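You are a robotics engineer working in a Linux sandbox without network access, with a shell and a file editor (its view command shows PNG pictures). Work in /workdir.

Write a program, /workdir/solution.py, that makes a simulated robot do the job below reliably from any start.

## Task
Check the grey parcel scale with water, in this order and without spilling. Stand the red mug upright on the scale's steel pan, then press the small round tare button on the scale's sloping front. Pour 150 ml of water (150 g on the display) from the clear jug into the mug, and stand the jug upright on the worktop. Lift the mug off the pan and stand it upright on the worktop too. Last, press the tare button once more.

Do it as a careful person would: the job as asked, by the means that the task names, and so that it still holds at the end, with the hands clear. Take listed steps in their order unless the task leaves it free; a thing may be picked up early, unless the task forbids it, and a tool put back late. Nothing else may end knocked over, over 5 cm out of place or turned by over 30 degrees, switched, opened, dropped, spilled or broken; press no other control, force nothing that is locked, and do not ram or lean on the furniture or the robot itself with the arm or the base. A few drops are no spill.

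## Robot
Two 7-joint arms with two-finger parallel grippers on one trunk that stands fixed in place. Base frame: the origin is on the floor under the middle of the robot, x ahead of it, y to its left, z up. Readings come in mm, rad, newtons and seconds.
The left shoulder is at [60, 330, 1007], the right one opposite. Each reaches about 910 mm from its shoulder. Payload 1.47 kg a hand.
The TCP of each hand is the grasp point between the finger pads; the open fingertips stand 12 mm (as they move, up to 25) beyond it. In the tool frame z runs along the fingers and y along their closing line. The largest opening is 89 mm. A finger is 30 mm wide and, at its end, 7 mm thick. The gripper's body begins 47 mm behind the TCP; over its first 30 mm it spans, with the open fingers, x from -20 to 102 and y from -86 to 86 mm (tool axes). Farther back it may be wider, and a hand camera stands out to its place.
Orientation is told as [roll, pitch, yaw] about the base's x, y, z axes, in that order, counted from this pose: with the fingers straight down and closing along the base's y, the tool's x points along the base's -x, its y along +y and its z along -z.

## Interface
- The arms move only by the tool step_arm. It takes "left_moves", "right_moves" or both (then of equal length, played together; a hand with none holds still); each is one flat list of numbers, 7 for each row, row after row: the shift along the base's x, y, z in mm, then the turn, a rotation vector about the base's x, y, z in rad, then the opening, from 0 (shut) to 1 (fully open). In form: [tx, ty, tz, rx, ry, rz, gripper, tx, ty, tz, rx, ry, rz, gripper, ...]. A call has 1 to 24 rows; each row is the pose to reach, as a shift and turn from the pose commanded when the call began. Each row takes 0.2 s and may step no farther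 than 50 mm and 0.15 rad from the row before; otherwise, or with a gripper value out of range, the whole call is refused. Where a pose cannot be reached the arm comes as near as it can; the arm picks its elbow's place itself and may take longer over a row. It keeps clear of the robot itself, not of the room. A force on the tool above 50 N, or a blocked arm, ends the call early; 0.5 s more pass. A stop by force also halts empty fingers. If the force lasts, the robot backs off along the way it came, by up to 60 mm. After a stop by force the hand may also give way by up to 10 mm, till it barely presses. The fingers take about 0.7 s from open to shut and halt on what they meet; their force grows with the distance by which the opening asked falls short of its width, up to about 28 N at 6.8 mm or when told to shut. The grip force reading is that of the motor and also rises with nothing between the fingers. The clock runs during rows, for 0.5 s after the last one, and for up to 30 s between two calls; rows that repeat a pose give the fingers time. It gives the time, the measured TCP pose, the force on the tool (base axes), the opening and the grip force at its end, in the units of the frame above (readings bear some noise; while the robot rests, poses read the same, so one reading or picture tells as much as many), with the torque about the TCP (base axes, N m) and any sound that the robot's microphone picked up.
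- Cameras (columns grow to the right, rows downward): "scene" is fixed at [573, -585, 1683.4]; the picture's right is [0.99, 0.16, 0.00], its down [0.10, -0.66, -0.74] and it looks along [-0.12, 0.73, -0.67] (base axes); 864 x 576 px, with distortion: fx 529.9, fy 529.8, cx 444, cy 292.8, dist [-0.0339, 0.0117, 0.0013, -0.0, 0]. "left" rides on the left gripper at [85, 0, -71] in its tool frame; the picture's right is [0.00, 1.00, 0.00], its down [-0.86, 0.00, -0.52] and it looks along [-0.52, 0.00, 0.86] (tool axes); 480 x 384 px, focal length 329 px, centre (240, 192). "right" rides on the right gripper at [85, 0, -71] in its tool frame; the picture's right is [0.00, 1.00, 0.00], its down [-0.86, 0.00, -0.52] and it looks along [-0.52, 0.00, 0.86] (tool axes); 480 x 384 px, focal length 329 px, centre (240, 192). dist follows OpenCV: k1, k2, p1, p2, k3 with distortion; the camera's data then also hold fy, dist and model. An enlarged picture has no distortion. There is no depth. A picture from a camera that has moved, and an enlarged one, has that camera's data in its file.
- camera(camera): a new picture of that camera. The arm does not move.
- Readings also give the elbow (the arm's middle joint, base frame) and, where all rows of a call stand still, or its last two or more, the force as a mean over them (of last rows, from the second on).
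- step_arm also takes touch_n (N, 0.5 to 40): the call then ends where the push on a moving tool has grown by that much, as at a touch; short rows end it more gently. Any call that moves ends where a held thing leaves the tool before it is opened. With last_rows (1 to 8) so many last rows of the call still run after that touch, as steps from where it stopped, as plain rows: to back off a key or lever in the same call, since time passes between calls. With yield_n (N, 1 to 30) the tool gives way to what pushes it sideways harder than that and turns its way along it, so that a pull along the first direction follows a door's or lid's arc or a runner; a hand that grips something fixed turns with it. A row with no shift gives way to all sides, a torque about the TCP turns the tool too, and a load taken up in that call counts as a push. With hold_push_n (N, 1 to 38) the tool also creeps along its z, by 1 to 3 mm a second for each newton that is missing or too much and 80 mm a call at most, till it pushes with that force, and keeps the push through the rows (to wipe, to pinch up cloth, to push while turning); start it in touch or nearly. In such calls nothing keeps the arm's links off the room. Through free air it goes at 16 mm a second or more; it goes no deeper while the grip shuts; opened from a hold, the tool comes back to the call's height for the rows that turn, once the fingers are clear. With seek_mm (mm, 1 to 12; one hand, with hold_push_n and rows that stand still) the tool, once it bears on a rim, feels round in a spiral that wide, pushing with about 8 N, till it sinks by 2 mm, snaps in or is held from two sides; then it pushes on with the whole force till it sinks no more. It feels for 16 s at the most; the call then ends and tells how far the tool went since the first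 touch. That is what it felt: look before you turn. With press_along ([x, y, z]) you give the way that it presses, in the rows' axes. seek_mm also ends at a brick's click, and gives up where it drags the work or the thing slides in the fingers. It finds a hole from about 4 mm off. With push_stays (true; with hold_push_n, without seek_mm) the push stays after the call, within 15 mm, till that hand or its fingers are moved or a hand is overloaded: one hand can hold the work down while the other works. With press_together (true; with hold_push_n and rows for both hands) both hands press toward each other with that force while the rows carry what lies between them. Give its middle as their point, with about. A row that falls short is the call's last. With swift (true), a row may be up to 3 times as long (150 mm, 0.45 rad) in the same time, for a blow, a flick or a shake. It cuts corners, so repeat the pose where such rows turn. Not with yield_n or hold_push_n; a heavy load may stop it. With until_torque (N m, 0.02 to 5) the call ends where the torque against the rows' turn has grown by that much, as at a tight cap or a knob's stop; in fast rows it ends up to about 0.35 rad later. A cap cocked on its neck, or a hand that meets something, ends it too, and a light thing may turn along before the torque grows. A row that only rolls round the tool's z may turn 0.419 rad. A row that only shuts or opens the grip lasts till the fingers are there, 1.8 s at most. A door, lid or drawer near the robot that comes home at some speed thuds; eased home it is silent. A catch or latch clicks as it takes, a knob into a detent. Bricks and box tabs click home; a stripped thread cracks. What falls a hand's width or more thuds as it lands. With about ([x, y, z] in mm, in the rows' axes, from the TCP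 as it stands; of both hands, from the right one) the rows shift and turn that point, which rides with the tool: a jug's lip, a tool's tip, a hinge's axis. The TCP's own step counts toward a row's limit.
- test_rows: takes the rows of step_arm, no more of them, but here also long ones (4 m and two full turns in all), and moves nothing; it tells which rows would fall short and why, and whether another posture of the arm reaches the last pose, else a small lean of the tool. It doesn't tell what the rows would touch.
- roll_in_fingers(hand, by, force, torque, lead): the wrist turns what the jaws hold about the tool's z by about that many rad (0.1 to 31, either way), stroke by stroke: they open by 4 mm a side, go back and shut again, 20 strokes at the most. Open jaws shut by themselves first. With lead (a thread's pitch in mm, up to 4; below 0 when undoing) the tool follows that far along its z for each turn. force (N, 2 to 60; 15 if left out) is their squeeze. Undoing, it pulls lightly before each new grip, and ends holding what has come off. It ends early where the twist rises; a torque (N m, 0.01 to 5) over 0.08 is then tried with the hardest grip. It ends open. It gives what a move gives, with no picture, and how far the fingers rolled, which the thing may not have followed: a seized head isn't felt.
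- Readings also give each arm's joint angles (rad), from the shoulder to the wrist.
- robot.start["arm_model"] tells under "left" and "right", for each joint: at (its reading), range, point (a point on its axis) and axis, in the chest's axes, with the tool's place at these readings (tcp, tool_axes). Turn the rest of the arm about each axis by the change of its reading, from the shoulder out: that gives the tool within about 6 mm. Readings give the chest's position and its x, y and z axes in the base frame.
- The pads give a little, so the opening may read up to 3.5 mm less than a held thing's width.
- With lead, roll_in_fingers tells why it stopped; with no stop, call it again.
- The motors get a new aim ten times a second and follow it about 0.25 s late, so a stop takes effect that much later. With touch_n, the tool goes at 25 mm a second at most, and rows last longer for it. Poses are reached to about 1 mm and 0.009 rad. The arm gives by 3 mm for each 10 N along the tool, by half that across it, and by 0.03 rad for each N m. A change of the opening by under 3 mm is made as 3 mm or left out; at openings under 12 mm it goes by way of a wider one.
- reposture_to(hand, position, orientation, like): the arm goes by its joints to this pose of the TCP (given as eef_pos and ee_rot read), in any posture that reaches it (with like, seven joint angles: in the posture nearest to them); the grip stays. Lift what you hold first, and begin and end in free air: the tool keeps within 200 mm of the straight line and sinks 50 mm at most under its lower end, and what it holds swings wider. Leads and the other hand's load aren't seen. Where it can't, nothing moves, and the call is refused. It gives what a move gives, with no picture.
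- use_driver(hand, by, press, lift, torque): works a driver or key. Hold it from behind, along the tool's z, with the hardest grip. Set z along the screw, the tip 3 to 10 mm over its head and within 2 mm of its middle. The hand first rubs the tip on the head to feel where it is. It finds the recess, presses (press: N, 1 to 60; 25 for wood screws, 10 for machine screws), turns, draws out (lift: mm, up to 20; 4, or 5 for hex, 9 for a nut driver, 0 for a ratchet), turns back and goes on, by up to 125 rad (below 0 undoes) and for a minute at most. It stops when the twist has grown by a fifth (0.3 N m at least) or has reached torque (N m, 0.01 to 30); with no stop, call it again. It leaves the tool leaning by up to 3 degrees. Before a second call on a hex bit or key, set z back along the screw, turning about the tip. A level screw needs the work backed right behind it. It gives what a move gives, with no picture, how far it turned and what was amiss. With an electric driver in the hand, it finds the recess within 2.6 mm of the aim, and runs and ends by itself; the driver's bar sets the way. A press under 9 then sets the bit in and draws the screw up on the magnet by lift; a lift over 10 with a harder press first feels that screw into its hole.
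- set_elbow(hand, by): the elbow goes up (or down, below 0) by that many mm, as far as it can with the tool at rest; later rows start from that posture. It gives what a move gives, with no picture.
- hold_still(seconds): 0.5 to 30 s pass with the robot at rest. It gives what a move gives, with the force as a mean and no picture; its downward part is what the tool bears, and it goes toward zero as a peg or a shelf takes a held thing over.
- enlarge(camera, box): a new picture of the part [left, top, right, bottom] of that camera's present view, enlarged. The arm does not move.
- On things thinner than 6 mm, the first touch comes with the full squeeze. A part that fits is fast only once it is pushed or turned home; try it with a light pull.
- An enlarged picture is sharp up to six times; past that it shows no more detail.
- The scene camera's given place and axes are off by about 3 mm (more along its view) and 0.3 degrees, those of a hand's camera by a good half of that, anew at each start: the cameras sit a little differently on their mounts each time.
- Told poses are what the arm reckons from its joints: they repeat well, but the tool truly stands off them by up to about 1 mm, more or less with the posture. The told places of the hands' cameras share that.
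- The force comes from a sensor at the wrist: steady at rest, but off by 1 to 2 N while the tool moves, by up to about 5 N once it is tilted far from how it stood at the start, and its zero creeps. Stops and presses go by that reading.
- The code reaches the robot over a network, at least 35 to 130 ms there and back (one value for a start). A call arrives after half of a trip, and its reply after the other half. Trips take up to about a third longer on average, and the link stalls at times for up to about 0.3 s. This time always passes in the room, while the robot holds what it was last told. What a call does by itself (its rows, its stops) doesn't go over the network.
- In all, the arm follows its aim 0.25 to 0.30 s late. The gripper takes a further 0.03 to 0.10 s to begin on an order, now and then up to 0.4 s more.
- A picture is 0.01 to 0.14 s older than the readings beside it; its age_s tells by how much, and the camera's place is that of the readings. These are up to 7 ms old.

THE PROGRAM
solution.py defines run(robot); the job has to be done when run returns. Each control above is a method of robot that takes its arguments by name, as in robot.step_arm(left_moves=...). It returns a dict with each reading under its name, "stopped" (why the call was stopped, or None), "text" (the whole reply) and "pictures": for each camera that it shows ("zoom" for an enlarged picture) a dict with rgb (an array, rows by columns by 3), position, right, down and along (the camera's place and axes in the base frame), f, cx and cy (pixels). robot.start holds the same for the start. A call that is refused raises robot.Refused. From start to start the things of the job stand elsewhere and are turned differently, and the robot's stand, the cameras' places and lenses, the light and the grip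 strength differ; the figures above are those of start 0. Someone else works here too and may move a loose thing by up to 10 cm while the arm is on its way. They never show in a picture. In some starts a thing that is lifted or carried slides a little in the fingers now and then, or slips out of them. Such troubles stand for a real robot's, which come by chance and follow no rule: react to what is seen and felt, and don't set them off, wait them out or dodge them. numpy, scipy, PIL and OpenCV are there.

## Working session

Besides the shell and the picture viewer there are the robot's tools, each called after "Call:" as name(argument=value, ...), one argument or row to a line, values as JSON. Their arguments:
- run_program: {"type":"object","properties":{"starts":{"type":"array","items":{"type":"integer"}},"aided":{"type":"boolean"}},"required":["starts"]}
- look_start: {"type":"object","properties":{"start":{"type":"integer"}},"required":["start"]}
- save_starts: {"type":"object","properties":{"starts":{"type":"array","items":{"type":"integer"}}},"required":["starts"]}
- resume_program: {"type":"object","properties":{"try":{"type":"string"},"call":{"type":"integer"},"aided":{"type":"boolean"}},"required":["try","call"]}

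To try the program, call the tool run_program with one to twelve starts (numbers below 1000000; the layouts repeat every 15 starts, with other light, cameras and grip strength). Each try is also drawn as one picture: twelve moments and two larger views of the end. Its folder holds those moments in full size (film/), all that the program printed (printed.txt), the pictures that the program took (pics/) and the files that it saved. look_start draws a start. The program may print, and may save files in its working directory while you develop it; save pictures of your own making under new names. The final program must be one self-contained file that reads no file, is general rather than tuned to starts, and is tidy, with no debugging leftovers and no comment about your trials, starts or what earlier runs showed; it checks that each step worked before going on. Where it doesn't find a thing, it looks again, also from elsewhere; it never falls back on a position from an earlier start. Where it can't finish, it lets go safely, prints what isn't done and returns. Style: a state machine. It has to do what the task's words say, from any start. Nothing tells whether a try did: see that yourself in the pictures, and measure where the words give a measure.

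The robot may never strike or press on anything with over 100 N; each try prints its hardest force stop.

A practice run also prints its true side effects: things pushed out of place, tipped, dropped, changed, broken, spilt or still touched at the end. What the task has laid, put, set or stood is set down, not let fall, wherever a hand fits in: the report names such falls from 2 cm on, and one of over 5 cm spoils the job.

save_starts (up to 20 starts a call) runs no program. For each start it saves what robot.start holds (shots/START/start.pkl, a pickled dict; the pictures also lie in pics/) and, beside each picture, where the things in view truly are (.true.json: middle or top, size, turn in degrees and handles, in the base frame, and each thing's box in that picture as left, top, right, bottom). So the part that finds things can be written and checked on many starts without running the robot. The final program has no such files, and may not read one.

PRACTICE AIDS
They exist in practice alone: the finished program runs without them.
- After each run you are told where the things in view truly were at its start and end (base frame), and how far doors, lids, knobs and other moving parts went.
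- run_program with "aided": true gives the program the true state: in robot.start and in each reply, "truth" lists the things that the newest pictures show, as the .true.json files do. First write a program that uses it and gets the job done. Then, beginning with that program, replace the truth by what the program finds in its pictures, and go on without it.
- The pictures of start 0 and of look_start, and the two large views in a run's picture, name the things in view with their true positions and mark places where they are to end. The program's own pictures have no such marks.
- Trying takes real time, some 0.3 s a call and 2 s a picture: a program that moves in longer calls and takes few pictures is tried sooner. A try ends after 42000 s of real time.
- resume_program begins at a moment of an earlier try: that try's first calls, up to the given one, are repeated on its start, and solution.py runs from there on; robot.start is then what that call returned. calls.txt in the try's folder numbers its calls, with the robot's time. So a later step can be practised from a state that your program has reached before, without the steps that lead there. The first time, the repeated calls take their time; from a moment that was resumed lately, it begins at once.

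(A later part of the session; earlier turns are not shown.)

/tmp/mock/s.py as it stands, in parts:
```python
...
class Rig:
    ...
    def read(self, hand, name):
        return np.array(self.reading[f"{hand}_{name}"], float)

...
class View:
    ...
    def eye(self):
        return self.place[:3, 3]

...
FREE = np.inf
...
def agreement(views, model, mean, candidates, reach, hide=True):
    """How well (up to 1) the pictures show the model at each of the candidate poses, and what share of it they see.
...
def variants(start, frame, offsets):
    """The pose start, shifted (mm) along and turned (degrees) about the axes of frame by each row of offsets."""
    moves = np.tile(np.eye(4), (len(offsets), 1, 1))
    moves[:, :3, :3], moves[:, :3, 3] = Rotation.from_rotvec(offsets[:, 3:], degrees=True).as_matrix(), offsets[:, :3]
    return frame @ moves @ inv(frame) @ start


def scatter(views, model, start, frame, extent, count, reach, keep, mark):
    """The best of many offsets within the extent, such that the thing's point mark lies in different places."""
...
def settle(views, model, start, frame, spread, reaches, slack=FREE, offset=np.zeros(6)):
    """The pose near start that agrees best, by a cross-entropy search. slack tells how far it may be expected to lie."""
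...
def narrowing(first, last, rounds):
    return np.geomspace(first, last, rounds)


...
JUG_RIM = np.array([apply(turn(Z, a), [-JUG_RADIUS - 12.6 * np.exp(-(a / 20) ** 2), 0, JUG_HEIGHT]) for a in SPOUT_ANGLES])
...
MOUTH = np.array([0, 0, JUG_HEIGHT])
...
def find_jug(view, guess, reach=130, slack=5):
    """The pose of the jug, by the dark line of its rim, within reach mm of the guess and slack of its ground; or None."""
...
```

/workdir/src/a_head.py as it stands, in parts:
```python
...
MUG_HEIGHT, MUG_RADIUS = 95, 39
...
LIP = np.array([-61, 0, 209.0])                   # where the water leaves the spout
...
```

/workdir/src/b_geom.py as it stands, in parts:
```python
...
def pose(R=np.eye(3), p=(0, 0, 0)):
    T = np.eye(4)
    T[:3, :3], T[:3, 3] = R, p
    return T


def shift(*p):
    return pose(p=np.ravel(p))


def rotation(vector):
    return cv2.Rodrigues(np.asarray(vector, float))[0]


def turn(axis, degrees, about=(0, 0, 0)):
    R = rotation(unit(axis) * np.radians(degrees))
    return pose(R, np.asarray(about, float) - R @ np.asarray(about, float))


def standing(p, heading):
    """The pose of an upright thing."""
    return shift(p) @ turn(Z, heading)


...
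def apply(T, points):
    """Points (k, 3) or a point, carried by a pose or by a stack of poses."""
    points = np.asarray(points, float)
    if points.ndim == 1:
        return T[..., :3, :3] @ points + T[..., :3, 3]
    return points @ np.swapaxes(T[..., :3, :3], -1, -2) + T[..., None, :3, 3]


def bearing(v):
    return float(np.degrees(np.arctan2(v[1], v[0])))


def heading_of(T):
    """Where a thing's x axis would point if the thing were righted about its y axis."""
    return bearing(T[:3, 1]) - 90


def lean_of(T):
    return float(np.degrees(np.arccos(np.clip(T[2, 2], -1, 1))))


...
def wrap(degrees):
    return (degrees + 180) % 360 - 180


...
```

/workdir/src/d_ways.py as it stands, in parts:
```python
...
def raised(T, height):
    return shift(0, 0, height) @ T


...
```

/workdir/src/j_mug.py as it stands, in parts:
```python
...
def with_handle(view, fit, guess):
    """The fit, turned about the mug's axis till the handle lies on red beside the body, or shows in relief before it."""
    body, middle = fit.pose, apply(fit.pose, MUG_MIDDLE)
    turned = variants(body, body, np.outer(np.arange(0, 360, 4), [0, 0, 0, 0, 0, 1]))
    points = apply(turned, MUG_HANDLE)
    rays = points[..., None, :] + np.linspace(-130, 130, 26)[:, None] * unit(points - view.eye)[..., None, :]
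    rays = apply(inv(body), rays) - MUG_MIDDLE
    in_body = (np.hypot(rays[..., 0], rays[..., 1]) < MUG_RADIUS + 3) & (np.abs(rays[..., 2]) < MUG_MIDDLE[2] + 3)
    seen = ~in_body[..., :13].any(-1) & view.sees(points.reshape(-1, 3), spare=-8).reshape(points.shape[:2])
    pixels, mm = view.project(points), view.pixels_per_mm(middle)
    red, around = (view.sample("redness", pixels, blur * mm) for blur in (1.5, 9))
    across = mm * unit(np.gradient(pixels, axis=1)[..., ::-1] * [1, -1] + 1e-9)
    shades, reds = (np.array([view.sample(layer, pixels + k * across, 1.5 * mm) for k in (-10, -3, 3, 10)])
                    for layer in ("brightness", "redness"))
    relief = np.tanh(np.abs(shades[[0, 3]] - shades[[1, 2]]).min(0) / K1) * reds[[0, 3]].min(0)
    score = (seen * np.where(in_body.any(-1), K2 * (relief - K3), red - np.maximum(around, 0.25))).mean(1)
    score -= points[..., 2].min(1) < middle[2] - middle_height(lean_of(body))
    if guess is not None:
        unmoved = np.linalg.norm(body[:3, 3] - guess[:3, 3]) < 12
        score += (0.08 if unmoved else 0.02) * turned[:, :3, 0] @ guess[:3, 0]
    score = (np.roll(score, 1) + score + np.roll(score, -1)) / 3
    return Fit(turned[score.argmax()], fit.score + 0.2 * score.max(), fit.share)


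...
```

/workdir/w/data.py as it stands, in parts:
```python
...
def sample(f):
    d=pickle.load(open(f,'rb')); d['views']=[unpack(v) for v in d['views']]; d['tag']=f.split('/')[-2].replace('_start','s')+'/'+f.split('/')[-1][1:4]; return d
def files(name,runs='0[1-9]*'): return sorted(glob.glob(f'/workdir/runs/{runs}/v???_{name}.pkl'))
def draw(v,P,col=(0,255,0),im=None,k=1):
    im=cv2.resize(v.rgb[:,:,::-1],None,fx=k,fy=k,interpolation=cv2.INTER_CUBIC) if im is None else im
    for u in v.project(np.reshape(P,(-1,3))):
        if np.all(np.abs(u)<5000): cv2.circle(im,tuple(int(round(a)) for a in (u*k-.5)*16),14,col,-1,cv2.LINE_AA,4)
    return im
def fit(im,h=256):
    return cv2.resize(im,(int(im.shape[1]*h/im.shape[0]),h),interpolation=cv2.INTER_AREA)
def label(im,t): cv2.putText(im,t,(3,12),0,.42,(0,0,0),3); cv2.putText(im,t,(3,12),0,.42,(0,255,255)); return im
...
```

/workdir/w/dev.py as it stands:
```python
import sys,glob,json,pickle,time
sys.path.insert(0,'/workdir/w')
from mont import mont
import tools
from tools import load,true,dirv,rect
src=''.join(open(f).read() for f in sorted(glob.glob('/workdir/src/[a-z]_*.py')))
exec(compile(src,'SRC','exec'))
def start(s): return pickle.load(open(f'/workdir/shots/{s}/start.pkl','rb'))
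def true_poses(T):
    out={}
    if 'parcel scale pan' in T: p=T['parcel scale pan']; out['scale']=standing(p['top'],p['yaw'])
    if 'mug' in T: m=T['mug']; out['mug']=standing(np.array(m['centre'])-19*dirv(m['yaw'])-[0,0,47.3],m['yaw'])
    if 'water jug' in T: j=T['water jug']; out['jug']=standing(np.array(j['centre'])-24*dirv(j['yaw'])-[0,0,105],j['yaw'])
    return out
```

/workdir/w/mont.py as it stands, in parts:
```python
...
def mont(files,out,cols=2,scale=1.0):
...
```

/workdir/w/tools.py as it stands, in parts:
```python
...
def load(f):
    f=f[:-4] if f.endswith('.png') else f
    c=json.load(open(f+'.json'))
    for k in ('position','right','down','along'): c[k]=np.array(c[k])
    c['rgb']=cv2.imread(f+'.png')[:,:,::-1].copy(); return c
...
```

View /workdir/w/a.png

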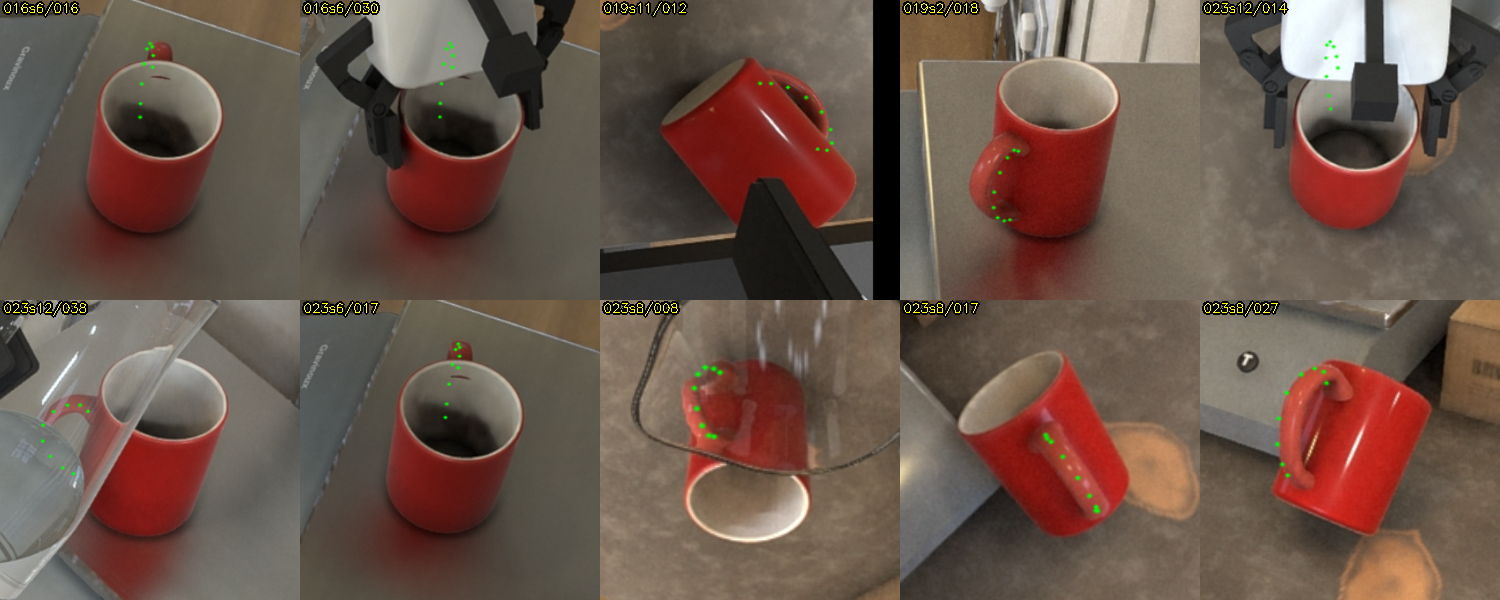

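```bash
cd /workdir && sed -i 's#/ K1) \*#/ 0.2) *#; s#K2 \* (relief - K3)#0.6 * relief - 0.07#' src/j_mug.py && grep -n "relief" src/j_mug.py; for r in 019_start1 019_start2 019_start5 019_start10 019_start12; do echo $r; grep -n "held\|slid" runs/$r/printed.txt | cut -c1-170 | head -14; done
```

```text
34:    """The fit, turned about the mug's axis till the handle lies on red beside the body, or shows in relief before it."""
47:    relief = np.tanh(np.abs(shades[[0, 3]] - shades[[1, 2]]).min(0) / 0.2) * reds[[0, 3]].min(0)
48:    score = (seen * np.where(in_body.any(-1), 0.6 * relief - 0.07, red - np.maximum(around, 0.25))).mean(1)
019_start1
40:[ 131.6| 201]   v22 fit_held_jug ['scene'] [ 472.6  372.3 1104.4] -197 tilt 51.0 in hand [-0.7 -5.  -0.2] bar [ 0.8 -0.6  0. ] 0.0s
42:[ 134.1| 207]   v24 fit_held_jug ['scene'] [ 459.3  374.4 1093.9] -197 tilt 61.0 in hand [-0.7 -4.6 -0.5] bar [ 0.5 -0.2  0. ] 0.0s
019_start2
48:[ 127.3| 190]   v24 fit_held_jug ['scene'] [ 560.6  135.1 1104.6] -142 tilt 51.2 in hand [-1.8 -5.4 -0.4] bar [1.4 1.3 0.6] 0.0s
51:[ 136.0| 210]   v26 fit_held_jug ['right', 'scene'] [ 554.8  127.2 1093.4] -140 tilt 59.8 in hand [-1.1 -4.3 -0.4] bar [1.1 0.5 0.1] 0.0s
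019_start5
40:[ 111.8| 167]   v22 fit_held_jug ['scene'] [ 768.7  356.1 1103.8] -253 tilt 50.9 in hand [-0.2 -4.9  0. ] bar [ 1.  -0.3  0.1] 0.0s
42:[ 114.2| 183]   v24 fit_held_jug ['scene'] [ 763.5  368.4 1094. ] -253 tilt 61.1 in hand [-0.3 -5.2 -0.1] bar [ 0.8 -0.3  0.2] 0.0s
019_start10
41:[ 121.8| 181]   v22 fit_held_jug ['scene'] [ 524.   411.8 1103.8] -232 tilt 49.1 in hand [ 2.1 -3.  -2.7] bar [ 1.3 -0.8 -0.8] 0.0s
43:[ 124.3| 187]   v24 fit_held_jug ['scene'] [ 523.   431.2 1094.4] -233 tilt 59.8 in hand [ 1.  -2.5 -2.6] bar [ 1.8  0.  -0.9] 0.0s
019_start12
42:[ 119.0| 180]   v22 fit_held_jug ['scene'] [ 614.3   18.1 1105.3] -120 tilt 51.0 in hand [-3.  -5.2 -3.8] bar [ 1.8  5.5 -1. ] 0.0s
44:[ 121.6| 194]   v24 fit_held_jug ['scene'] [ 605.1   12.3 1092.6] -116 tilt 60.0 in hand [-3.1 -4.5 -3.8] bar [ 1.6  5.6 -1.9] 0.0s
```

```bash
cd /workdir && cat > w/t_y.py <<'E'
exec(open('/workdir/w/data.py').read())
from scipy.optimize import least_squares
def true_held(j):
    g=standing(j['centre'],j['yaw'])@turn(Y,-j['tilt'])@shift(-24,0,-105)
    def res(x):
        T=pose(rotation(x[:3])@g[:3,:3],g[:3,3]+x[3:])
        return np.r_[apply(T,[24,0,105])-j['centre'],apply(T,[104.5,0,134])-j['handles'][0],lean_of(T)-j['tilt'],wrap(bearing(T[:3,0])-j['yaw'])*np.cos(np.radians(j['tilt']))]
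    x=least_squares(res,np.zeros(6)+1e-3).x; return pose(rotation(x[:3])@g[:3,:3],g[:3,3]+x[3:])
for r in sys.argv[1:]:
    out=[]; mug=None; H=None
    for f in sorted(glob.glob(f'runs/{r}/v*.pkl')):
        d=pickle.load(open(f,'rb')); fr=d.get('fresh',{})
        if 'mug' in fr: mug=true_poses(fr)['mug']
        if 'water jug' in fr and fr['water jug'].get('tilt',0)>40:
            J=true_held(fr['water jug']); H=turn(Z,-heading_of(J)) if H is None else H
            out.append('%d:%s'%(fr['water jug']['tilt'],apply(H,apply(J,LIP)-apply(mug,MUG_HEIGHT*Z)).round().astype(int)))
    print(r,*out)
E
python3 w/t_y.py 019_start1 019_start2 019_start5 019_start10 019_start12; ls runs/019_start12 | head -50 | tr '\n' ' '; ls runs/019_start12/pics | tr '\n' ' ' | head -c 1500
```

```text
019_start1 43:[15  4 96] 51:[ 7  1 79] 61:[ 9  1 32]
019_start2 51:[ 8  4 78] 60:[ 7 -2 36]
019_start5 41:[ 14   4 100] 51:[ 8  0 79] 61:[ 9  2 32]
019_start10 41:[ 14  14 103] 49:[ 5  5 85] 60:[ 8  3 37]
019_start12 51:[ 9 20 80] 60:[ 8  0 35]
calls.txt film film.png pics pour_04.png pour_08.png pour_12.png pour_16.png pour_20.png pour_24.png pour_28.png printed.txt solution.py v001_find_mug.pkl v002_find_scale.pkl v003_find_jug.pkl v004_find_mug.pkl v005_find_mug.pkl v006_find_scale.pkl v007_find_jug.pkl v008_find_mug.pkl v009_find_mug.pkl v010_find_mug.pkl v011_find_mug.pkl v012_find_mug.pkl v013_find_scale.pkl v014_find_button.pkl v015_read_display.pkl v016_find_mug.pkl v017_find_jug.pkl v018_find_jug.pkl v019_find_jug.pkl v020_find_jug.pkl v021_find_mug.pkl v022_fit_held_jug.pkl v023_read_display.pkl v024_fit_held_jug.pkl v025_read_display.pkl v026_read_display.pkl v027_read_display.pkl v028_read_display.pkl v029_read_display.pkl v030_read_display.pkl v031_read_display.pkl v032_read_display.pkl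 v033_read_display.pkl v034_read_display.pkl v035_read_display.pkl v036_read_display.pkl v037_read_display.pkl 000_left.json 000_left.png 000_right.json 000_right.png 000_scene.json 000_scene.png 004_scene.json 004_scene.png 005_scene.json 005_scene.png 006_zoom.json 006_zoom.png 007_zoom.json 007_zoom.png 009_right.json 009_right.png 011_zoom.json 011_zoom.png 015_left.json 015_left.png 016_zoom.json 016_zoom.png 020_left.json 020_left.png 022_left.json 022_left.png 025_left.json 025_left.png 057_left.json 057_left.png 058_zoom.json 058_zoom.png 062_zoom.json 062_zoom.png 068_zoom.json 068_zoom.png 069_zoom.json 069_zoom.png 073_left.json 073_left.png 080_zoom.json 080_zoom.png 083_zoom.json 083_zoom.png 085_zoom.json 085_zoom.png 091_zoom.json 091_zoom.png 094_zoom.json 094_zoom.png 095_zoom.json 095_zoom.png 097_zoom.json 097_zoom.png 098_zoom.json 098_zoom.png 100_zoom.json 100_zoom.png 102_zoom.json 102_zoom.png 105_zoom.json 105_zoom.png 107_zoom.json 107_zoom.png 108_zoom.json 108_zoom.png 110_zoom.json 110_zoom.png 112_zoom.json 112_zoom.png 114_zoom.json 114_zoom.png 116_zoom.json 116_zoom.png 117_zoom.json 117_zoom.png 120_zoom.json 120_zoom.png 122_zoom.json 122_zoom.png 124_zoom.json 124_zoom.png 126_zoom.json 126_zoom.png 127_zoom.json 127_zoom.png 130_zoom.json 130_zoom.png 133_zoom.json 133_zoom.png 135_zoom.json 135_zoom.png 137_zoom.json 137_zoom.png 138_zoom.json 138_zoom.png 140_zoom.json 140_zoom.png 142_zoom.json 142_zoom.png 144_zoom.json 144_zoom.png 146_zoom.json 146_zoom.png 147_zoom.json 147_zoom.png 149_zoom.json 149_zoom.png 152_zoom.json 152_zoom.png 154_z
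```

```bash
cd /workdir && grep -n "find_jug\|==\|moved\|isn't" runs/023_start4/printed.txt | cut -c1-130 | sed -n 1,60p; cat > w/t_x.py <<'E'
exec(open('/workdir/w/data.py').read())
ims=[]
for f in files('find_jug','023_start4'):
    d=sample(f); v=d['views'][0]; T=d['truth']
    g=d['args'][0]; g=raised(g,910-g[2,3]); r=find_jug(v,g,*d['args'][1:])
    a,b=agreement([v],jug_rim,T,T[None],2.5),agreement([v],jug_spout,T,T[None],2.5)
    print(d['tag'],v.camera,'%.2f %.2f spout %.2f %.2f'%(a[0][0],a[1],b[0][0],b[1]),None if r is None else (r[:3,3]-T[:3,3],round(wrap(heading_of(r)-heading_of(T)))))
    ims.append(label(fit(draw(v,apply(T,JUG_RIM[::3])),300),d['tag']))
mont(ims[:20],'w/b.png',5)
E
python3 w/t_x.py
```

```text
1:[   0.0|   0] == survey
9:[  13.7|  38]   v6 find_jug scene None 0.6s
11:[  23.0|  51]   v7 find_jug left [367.5  93.8 912.2] -195 ERR [-2.6 -1.6  2.2] 0.9 deg 0.6s
13:[  25.7|  55]   v8 find_jug left [368.6  94.1 910.7] -196 ERR [-1.4 -1.3  0.7] 0.1 deg 0.1s
14:[  25.7|  55] == take_mug
18:[  36.1|  78]   v11 find_jug scene None 0.1s
22:[  47.1|  98] == stand_mug
25:[  77.5| 163] == tare
32:[  92.4| 197] == take_jug
35:[  97.4| 209]   v18 find_jug left [368.6  95.  911.4] -196 ERR [-1.5 -0.3  1.4] 0.1 deg 0.1s
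38:[ 107.7| 230]   v19 find_jug scene None 0.1s
39:[ 107.7| 231]   v20 find_jug left [372.   98.7 908.7] 34 ERR [ 1.9  3.3 -1.3] 130.4 deg 0.1s
41:taking the jug: the jug has been moved
42:[ 107.7| 233] == take_jug
45:[ 113.1| 245]   v23 find_jug left [369.8  95.2 907.9] -196 ERR [-0.3 -0.2 -2.1] 0.1 deg 0.1s
47:[ 120.1| 261]   v24 find_jug scene None 0.1s
48:[ 120.1| 262]   v25 find_jug left [370.7  97.4 909. ] 43 ERR [ 0.7  2.  -1. ] 120.8 deg 0.1s
50:taking the jug: the jug has been moved
51:[ 120.1| 263] == take_jug
54:[ 125.2| 274]   v28 find_jug left [369.9  95.4 907.5] -196 ERR [-0.2  0.  -2.5] 0.0 deg 0.1s
56:[ 132.0| 289]   v29 find_jug scene None 0.1s
57:[ 132.0| 290]   v30 find_jug left [371.9  98.7 908.6] 40 ERR [ 1.8  3.3 -1.4] 123.8 deg 0.1s
59:taking the jug: the jug has been moved
60:[ 132.0| 292] == take_jug
63:[ 137.2| 302]   v33 find_jug left [370.   95.7 907.6] -198 ERR [-0.   0.3 -2.4] 1.8 deg 0.1s
65:[ 144.2| 319]   v34 find_jug scene None 0.1s
66:[ 144.2| 320]   v35 find_jug left [290.1  35.5 904. ] -83 ERR [-80.  -59.9  -6. ] 112.8 deg 0.1s
68:taking the jug: the jug has been moved
69:[ 144.2| 322] == take_jug
72:[ 151.6| 337]   v38 find_jug left None 0.1s
74:[ 158.6| 351]   v39 find_jug right None 0.1s
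76:[ 165.1| 364]   v40 find_jug left None 0.1s
77:[ 165.1| 365]   v41 find_jug left None 0.1s
78:[ 165.1| 367]   v42 find_jug scene None 0.1s
79:[ 165.1| 369]   v43 find_jug scene None 0.6s
81:[ 168.2| 375]   v44 find_jug left None 0.4s
83:[ 175.0| 388]   v45 find_jug right None 0.4s
85:[ 181.8| 401]   v46 find_jug left None 0.5s
87:[ 185.6| 409]   v47 find_jug left None 0.5s
89:[ 193.1| 422]   v48 find_jug right None 0.4s
90:taking the jug: the jug isn't found
023s4/006 scene -0.04 0.64 spout -0.14 1.00 None
023s4/007 left 0.25 1.00 spout 0.30 1.00 (array([-2.6, -1.7,  2.2]), 1)
023s4/008 left 0.58 1.00 spout 0.53 1.00 (array([-1.2, -1.3,  0.5]), 0)
023s4/011 scene 0.13 1.00 spout -0.03 1.00 None
023s4/018 left 0.69 1.00 spout 0.66 1.00 (array([-1.5, -0.4,  1.4]), 0)
023s4/019 scene -0.07 1.00 spout -0.20 1.00 None
023s4/020 left 0.54 0.26 spout 0.00 0.00 (array([ 2.8,  4.5, -1.8]), -128)
023s4/023 left 0.62 1.00 spout 0.52 1.00 (array([-0.3, -0.2, -2. ]), 0)
023s4/024 scene -0.14 1.00 spout -0.20 1.00 None
023s4/025 left 0.05 0.20 spout 0.00 0.00 (array([-0. ,  1.1, -0.7]), -129)
023s4/028 left 0.67 1.00 spout 0.55 1.00 (array([-0.1, -0. , -2.3]), 0)
023s4/029 scene -0.14 1.00 spout -0.20 1.00 None
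023s4/030 left 0.28 0.20 spout 0.00 0.00 (array([-0.7,  0. , -0.1]), -129)
023s4/033 left 0.67 1.00 spout 0.59 1.00 (array([-0.1,  0.3, -2.3]), -2)
023s4/034 scene -0.14 1.00 spout -0.20 1.00 None
023s4/035 left 0.17 0.20 spout 0.00 0.00 (array([ 0.7,  1.5, -1.8]), -131)
023s4/038 left 0.39 1.00 spout 0.54 1.00 None
023s4/039 right 0.05 1.00 spout 0.04 1.00 None
023s4/040 left 0.45 1.00 spout 0.45 1.00 None
023s4/041 left 0.47 1.00 spout 0.45 1.00 None
023s4/042 scene -0.14 1.00 spout -0.20 1.00 None
023s4/043 scene -0.18 1.00 spout -0.20 1.00 None
023s4/044 left 0.33 1.00 spout 0.39 1.00 None
023s4/045 right 0.12 1.00 spout 0.12 1.00 None
023s4/046 left 0.40 1.00 spout 0.46 1.00 None
023s4/047 left 0.29 1.00 spout 0.42 1.00 None
023s4/048 right 0.41 0.58 spout 0.60 1.00 None
```

View /workdir/w/b.png

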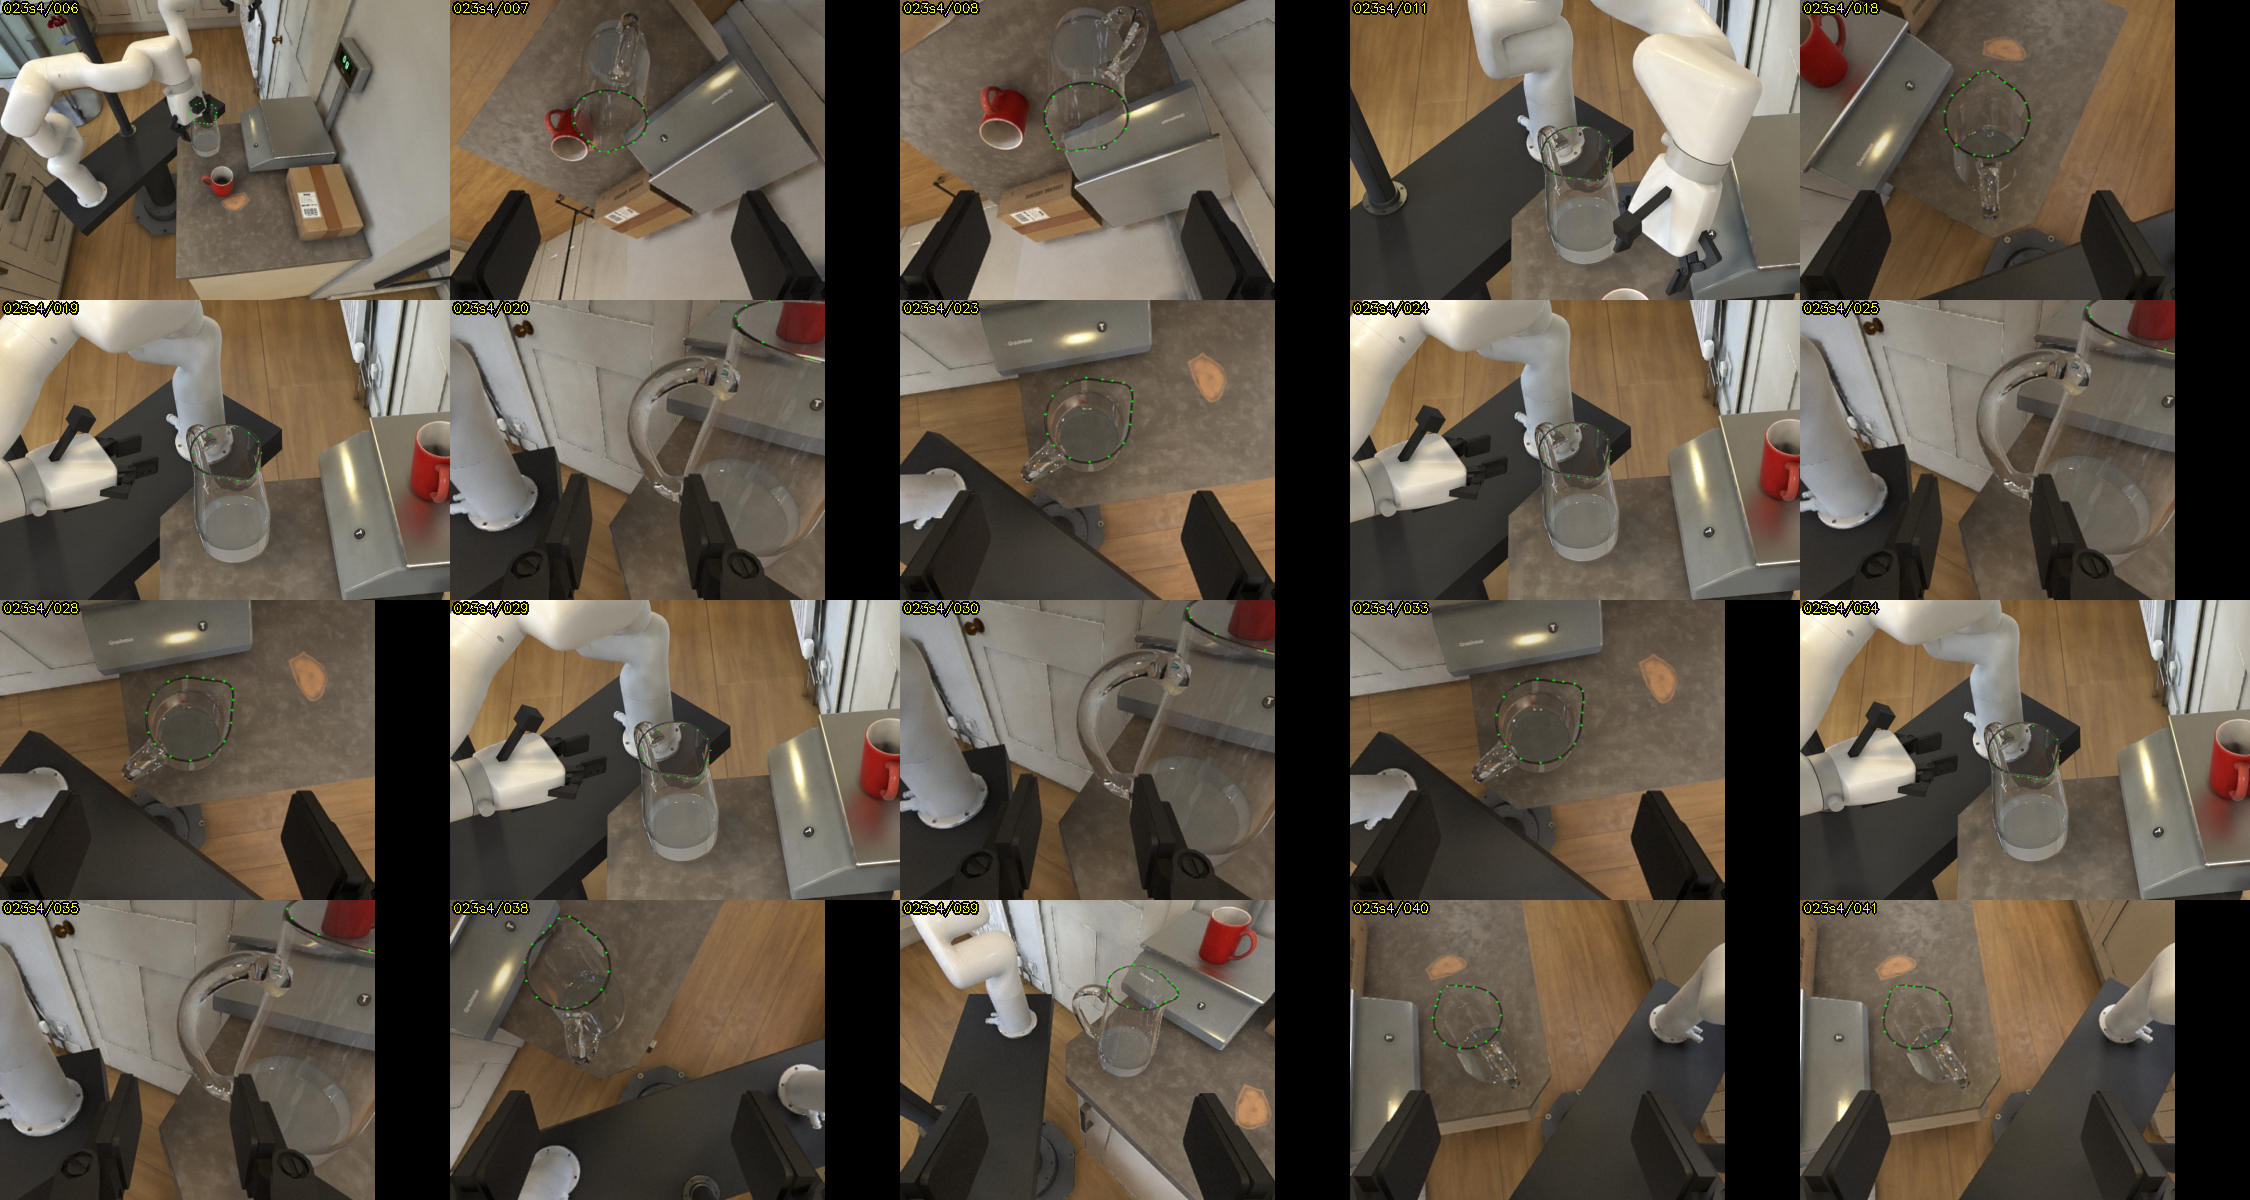

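```bash
cd /workdir && cat > w/t_x.py <<'E'
exec(open('/workdir/w/data.py').read())
for k in (38,40,44,46):
    d=sample(glob.glob(f'runs/023_start4/v{k:03d}_*')[0]); v=d['views'][0]; T=d['truth']; views=[v]
    guess=d['args'][0]; guess=raised(guess,910-guess[2,3]); reach=d['args'][1]; print(k,guess[:3,3],lean_of(guess),T[:3,3],reach)
    limits = [FREE, FREE, 5, 1, 1, FREE]; tries = min(reach ** 2 // 3, 30000)
    for offset in scatter(views, jug_ring, guess, guess, [reach, reach, 0, 0, 0, 0], tries, 5, reach // 30, MOUTH):
        ring = settle(views, jug_ring, guess, guess, [2, 2, 2, 0, 0, 0], narrowing(5, 3, 3), limits, offset)
        print('  ',offset[:2],ring.pose[:3,3]-T[:3,3],'%.2f'%ring.score)
E
python3 w/t_x.py
```

```text
38 [290.1  35.5 910. ] 0.0 [370.1  95.4 910. ] 130
   [-48.3  83. ] [-0.9 -1.3 -4. ] 0.70
   [-119.8   17.5] [-76.5  61.7   1.4] 0.01
   [-125.7  121.2] [24.8 81.8  0.3] 0.07
   [ 36.8 129.1] [ 54.1 -80.3   1.8] 0.15
40 [290.1  35.5 910. ] 0.0 [370.1  95.4 910. ] 130
   [-49.5  83. ] [-0.6 -1.1 -3.9] 0.82
   [-56.  101.2] [13.9  8.5  0. ] 0.03
   [-104.4 -106.7] [-198.7   29.7    0.5] 0.02
   [-123.4   45.4] [-52.1  69.3   2.7] 0.05
44 [290.1  35.5 910. ] 0.0 [370.1  95.4 910. ] 420
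   [-49.6  81.5] [-1.4 -1.2 -1.5] 0.69
   [-50.7 -13.7] [-100.1  -10.6    1.2] 0.08
   [-143.2  261.2] [163.4 113.5  -0.3] -0.02
   [417.3 -86.6] [-115.9 -487.8   -1.8] 0.41
   [  71.6 -238.9] [-307.8 -159.    -0.2] 0.06
   [ 282.9 -188.9] [-234.7 -364.9   -0.6] 0.29
   [-111.1    9.5] [-85.   53.3   2. ] 0.11
   [ -28.8 -234.9] [-317.   -60.2   -0.5] -0.01
   [ 252.4 -187.9] [-238.  -336.6    1.8] 0.30
   [415.2 -63.7] [ -92.2 -481.1    0.4] 0.19
   [-74.9 330.9] [241.8  53.3   1.1] 0.05
   [-56.6 -33.5] [-118.5   -8.    -3.2] 0.01
   [-278.2  146.6] [ 32.4 235.2   0.4] 0.20
   [-30.6  91.4] [  6.9 -17.   -1. ] 0.04
46 [290.1  35.5 910. ] 0.0 [370.1  95.4 910. ] 420
   [-49.6  81.5] [-0.7 -1.4 -4. ] 0.79
   [305.4 -65.1] [-107.7 -373.     0.5] 0.19
   [ -50.4 -309.7] [-394.7  -48.    -0.1] 0.25
   [-111.4  291.4] [199.7  86.1  -0.5] 0.08
   [-99.5 336.9] [244.2  79.1  -1.4] 0.22
   [-110.4 -241.4] [-332.3   19.7   -0.9] -0.06
   [-138.4   42.8] [-55.4  81.6   1.7] 0.05
   [-351.1   73.1] [-47.2 298.5  -0. ] 0.00
   [-75.3 353.5] [265.4  53.5   2.1] 0.12
   [ 314.8 -161.8] [-203.3 -395.6   -1. ] 0.13
   [-289.6  156.1] [ 41.8 247.4  -0.3] 0.06
   [-115.8    9.7] [-82.2  56.7  -0.1] 0.09
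   [-95.3 -17.4] [-106.5   32.8   -1.7] 0.05
   [ 233.5 -156.3] [-209.7 -309.     0.3] 0.02
```

```bash
cd /workdir && cat > w/t_x.py <<'E'
exec(open('/workdir/w/data.py').read())
for k in (38,40,44,46):
    d=sample(glob.glob(f'runs/023_start4/v{k:03d}_*')[0]); v=d['views'][0]; T=d['truth']; views=[v]
    guess=d['args'][0]; guess=raised(guess,910-guess[2,3]); reach=d['args'][1]
    limits = [FREE, FREE, 5, 1, 1, FREE]; tries = min(reach ** 2 // 3, 30000)
    for offset in scatter(views, jug_ring, guess, guess, [reach, reach, 0, 0, 0, 0], tries, 5, 1, MOUTH):
        ring = settle(views, jug_ring, guess, guess, [2, 2, 2, 0, 0, 0], narrowing(5, 3, 3), limits, offset)
        turned = variants(ring.pose, ring.pose, np.outer(np.arange(0, 360, 4), [0, 0, 0, 0, 0, 1]))
        sc=np.array([agreement(views, jug_spout, T, T[None], 3.5, hide=False)[0][0] for T in turned]); jug=turned[sc.argmax()]
        print(k,heading_of(T),heading_of(jug),(sc[::3]*10).round().astype(int))
        jug = raised(jug, guess[2, 3] - jug[2, 3])
        fit = settle(views, jug_rim, jug, jug, [2, 2, 3, 0, 0, 3], narrowing(4, 2.5, 7), limits)
        print(fit.score,fit.pose[:3,3]-T[:3,3],agreement(views, jug_spout, fit.pose, fit.pose[None], 2.5)[0][0])
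E
python3 w/t_x.py
```

```text
38 -196.0 -187.24633529680875 [-2 -2 -1 -1 -1  0  0  0 -2 -1 -1 -1 -1 -1 -1 -2 -2 -1  0 -1  0  0 -1 -1  0 -2 -2 -2 -2 -2]
0.07541734401298605 [-6.6  1.  -1.4] -0.06514573893086477
40 -196.0 -183.24623515059346 [-1 -1  0  0  0  0  0 -1 -1 -1  0 -1 -1 -1 -1 -1 -1  0 -1 -1 -1 -2  0 -1 -1 -1 -1 -2 -2 -1]
0.10876912456005812 [-7.5  8.4 -0.5] 0.0019120346754789353
44 -196.0 -11.246343303904126 [-1  0  0 -1  0  1  2  0  0  0  0 -1 -1 -2 -2 -1 -1 -1 -1  0 -2 -1  1 -1 -1 -2 -1 -2 -2 -1]
0.11600317377597094 [-6.4 -1.2 -0.6] 0.2641892875234286
46 -196.0 -183.24623515059346 [-1 -1  0  0  0  0  0  0  0 -1  0 -1 -1 -1 -1 -1 -1  0 -1  0  0 -2  1 -1 -1 -2 -1 -1 -1 -1]
0.01759092478780076 [-6.6  4.4 -2.8] -0.09896810737942967
```

```bash
cd /workdir && cat > w/t_x.py <<'E'
exec(open('/workdir/w/data.py').read())
for f in files('find_jug','023_start4')[:18]:
    g=pickle.load(open(f,'rb'))['args'][0]; print(f[-17:-13],'%.1e'%np.abs(g[:3,:3]@g[:3,:3].T-np.eye(3)).max(),end='; ')
E
python3 w/t_x.py
```

```text
v006 0.0e+00; v007 0.0e+00; v008 1.3e-15; v011 3.6e-14; v018 3.6e-14; v019 9.6e-13; v020 9.6e-13; v023 2.6e-11; v024 7.0e-10; v025 7.0e-10; v028 1.9e-08; v029 5.1e-07; v030 5.1e-07; v033 1.4e-05; v034 3.7e-04; v035 3.7e-04; v038 1.0e-02; v039 1.0e-02; 
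```

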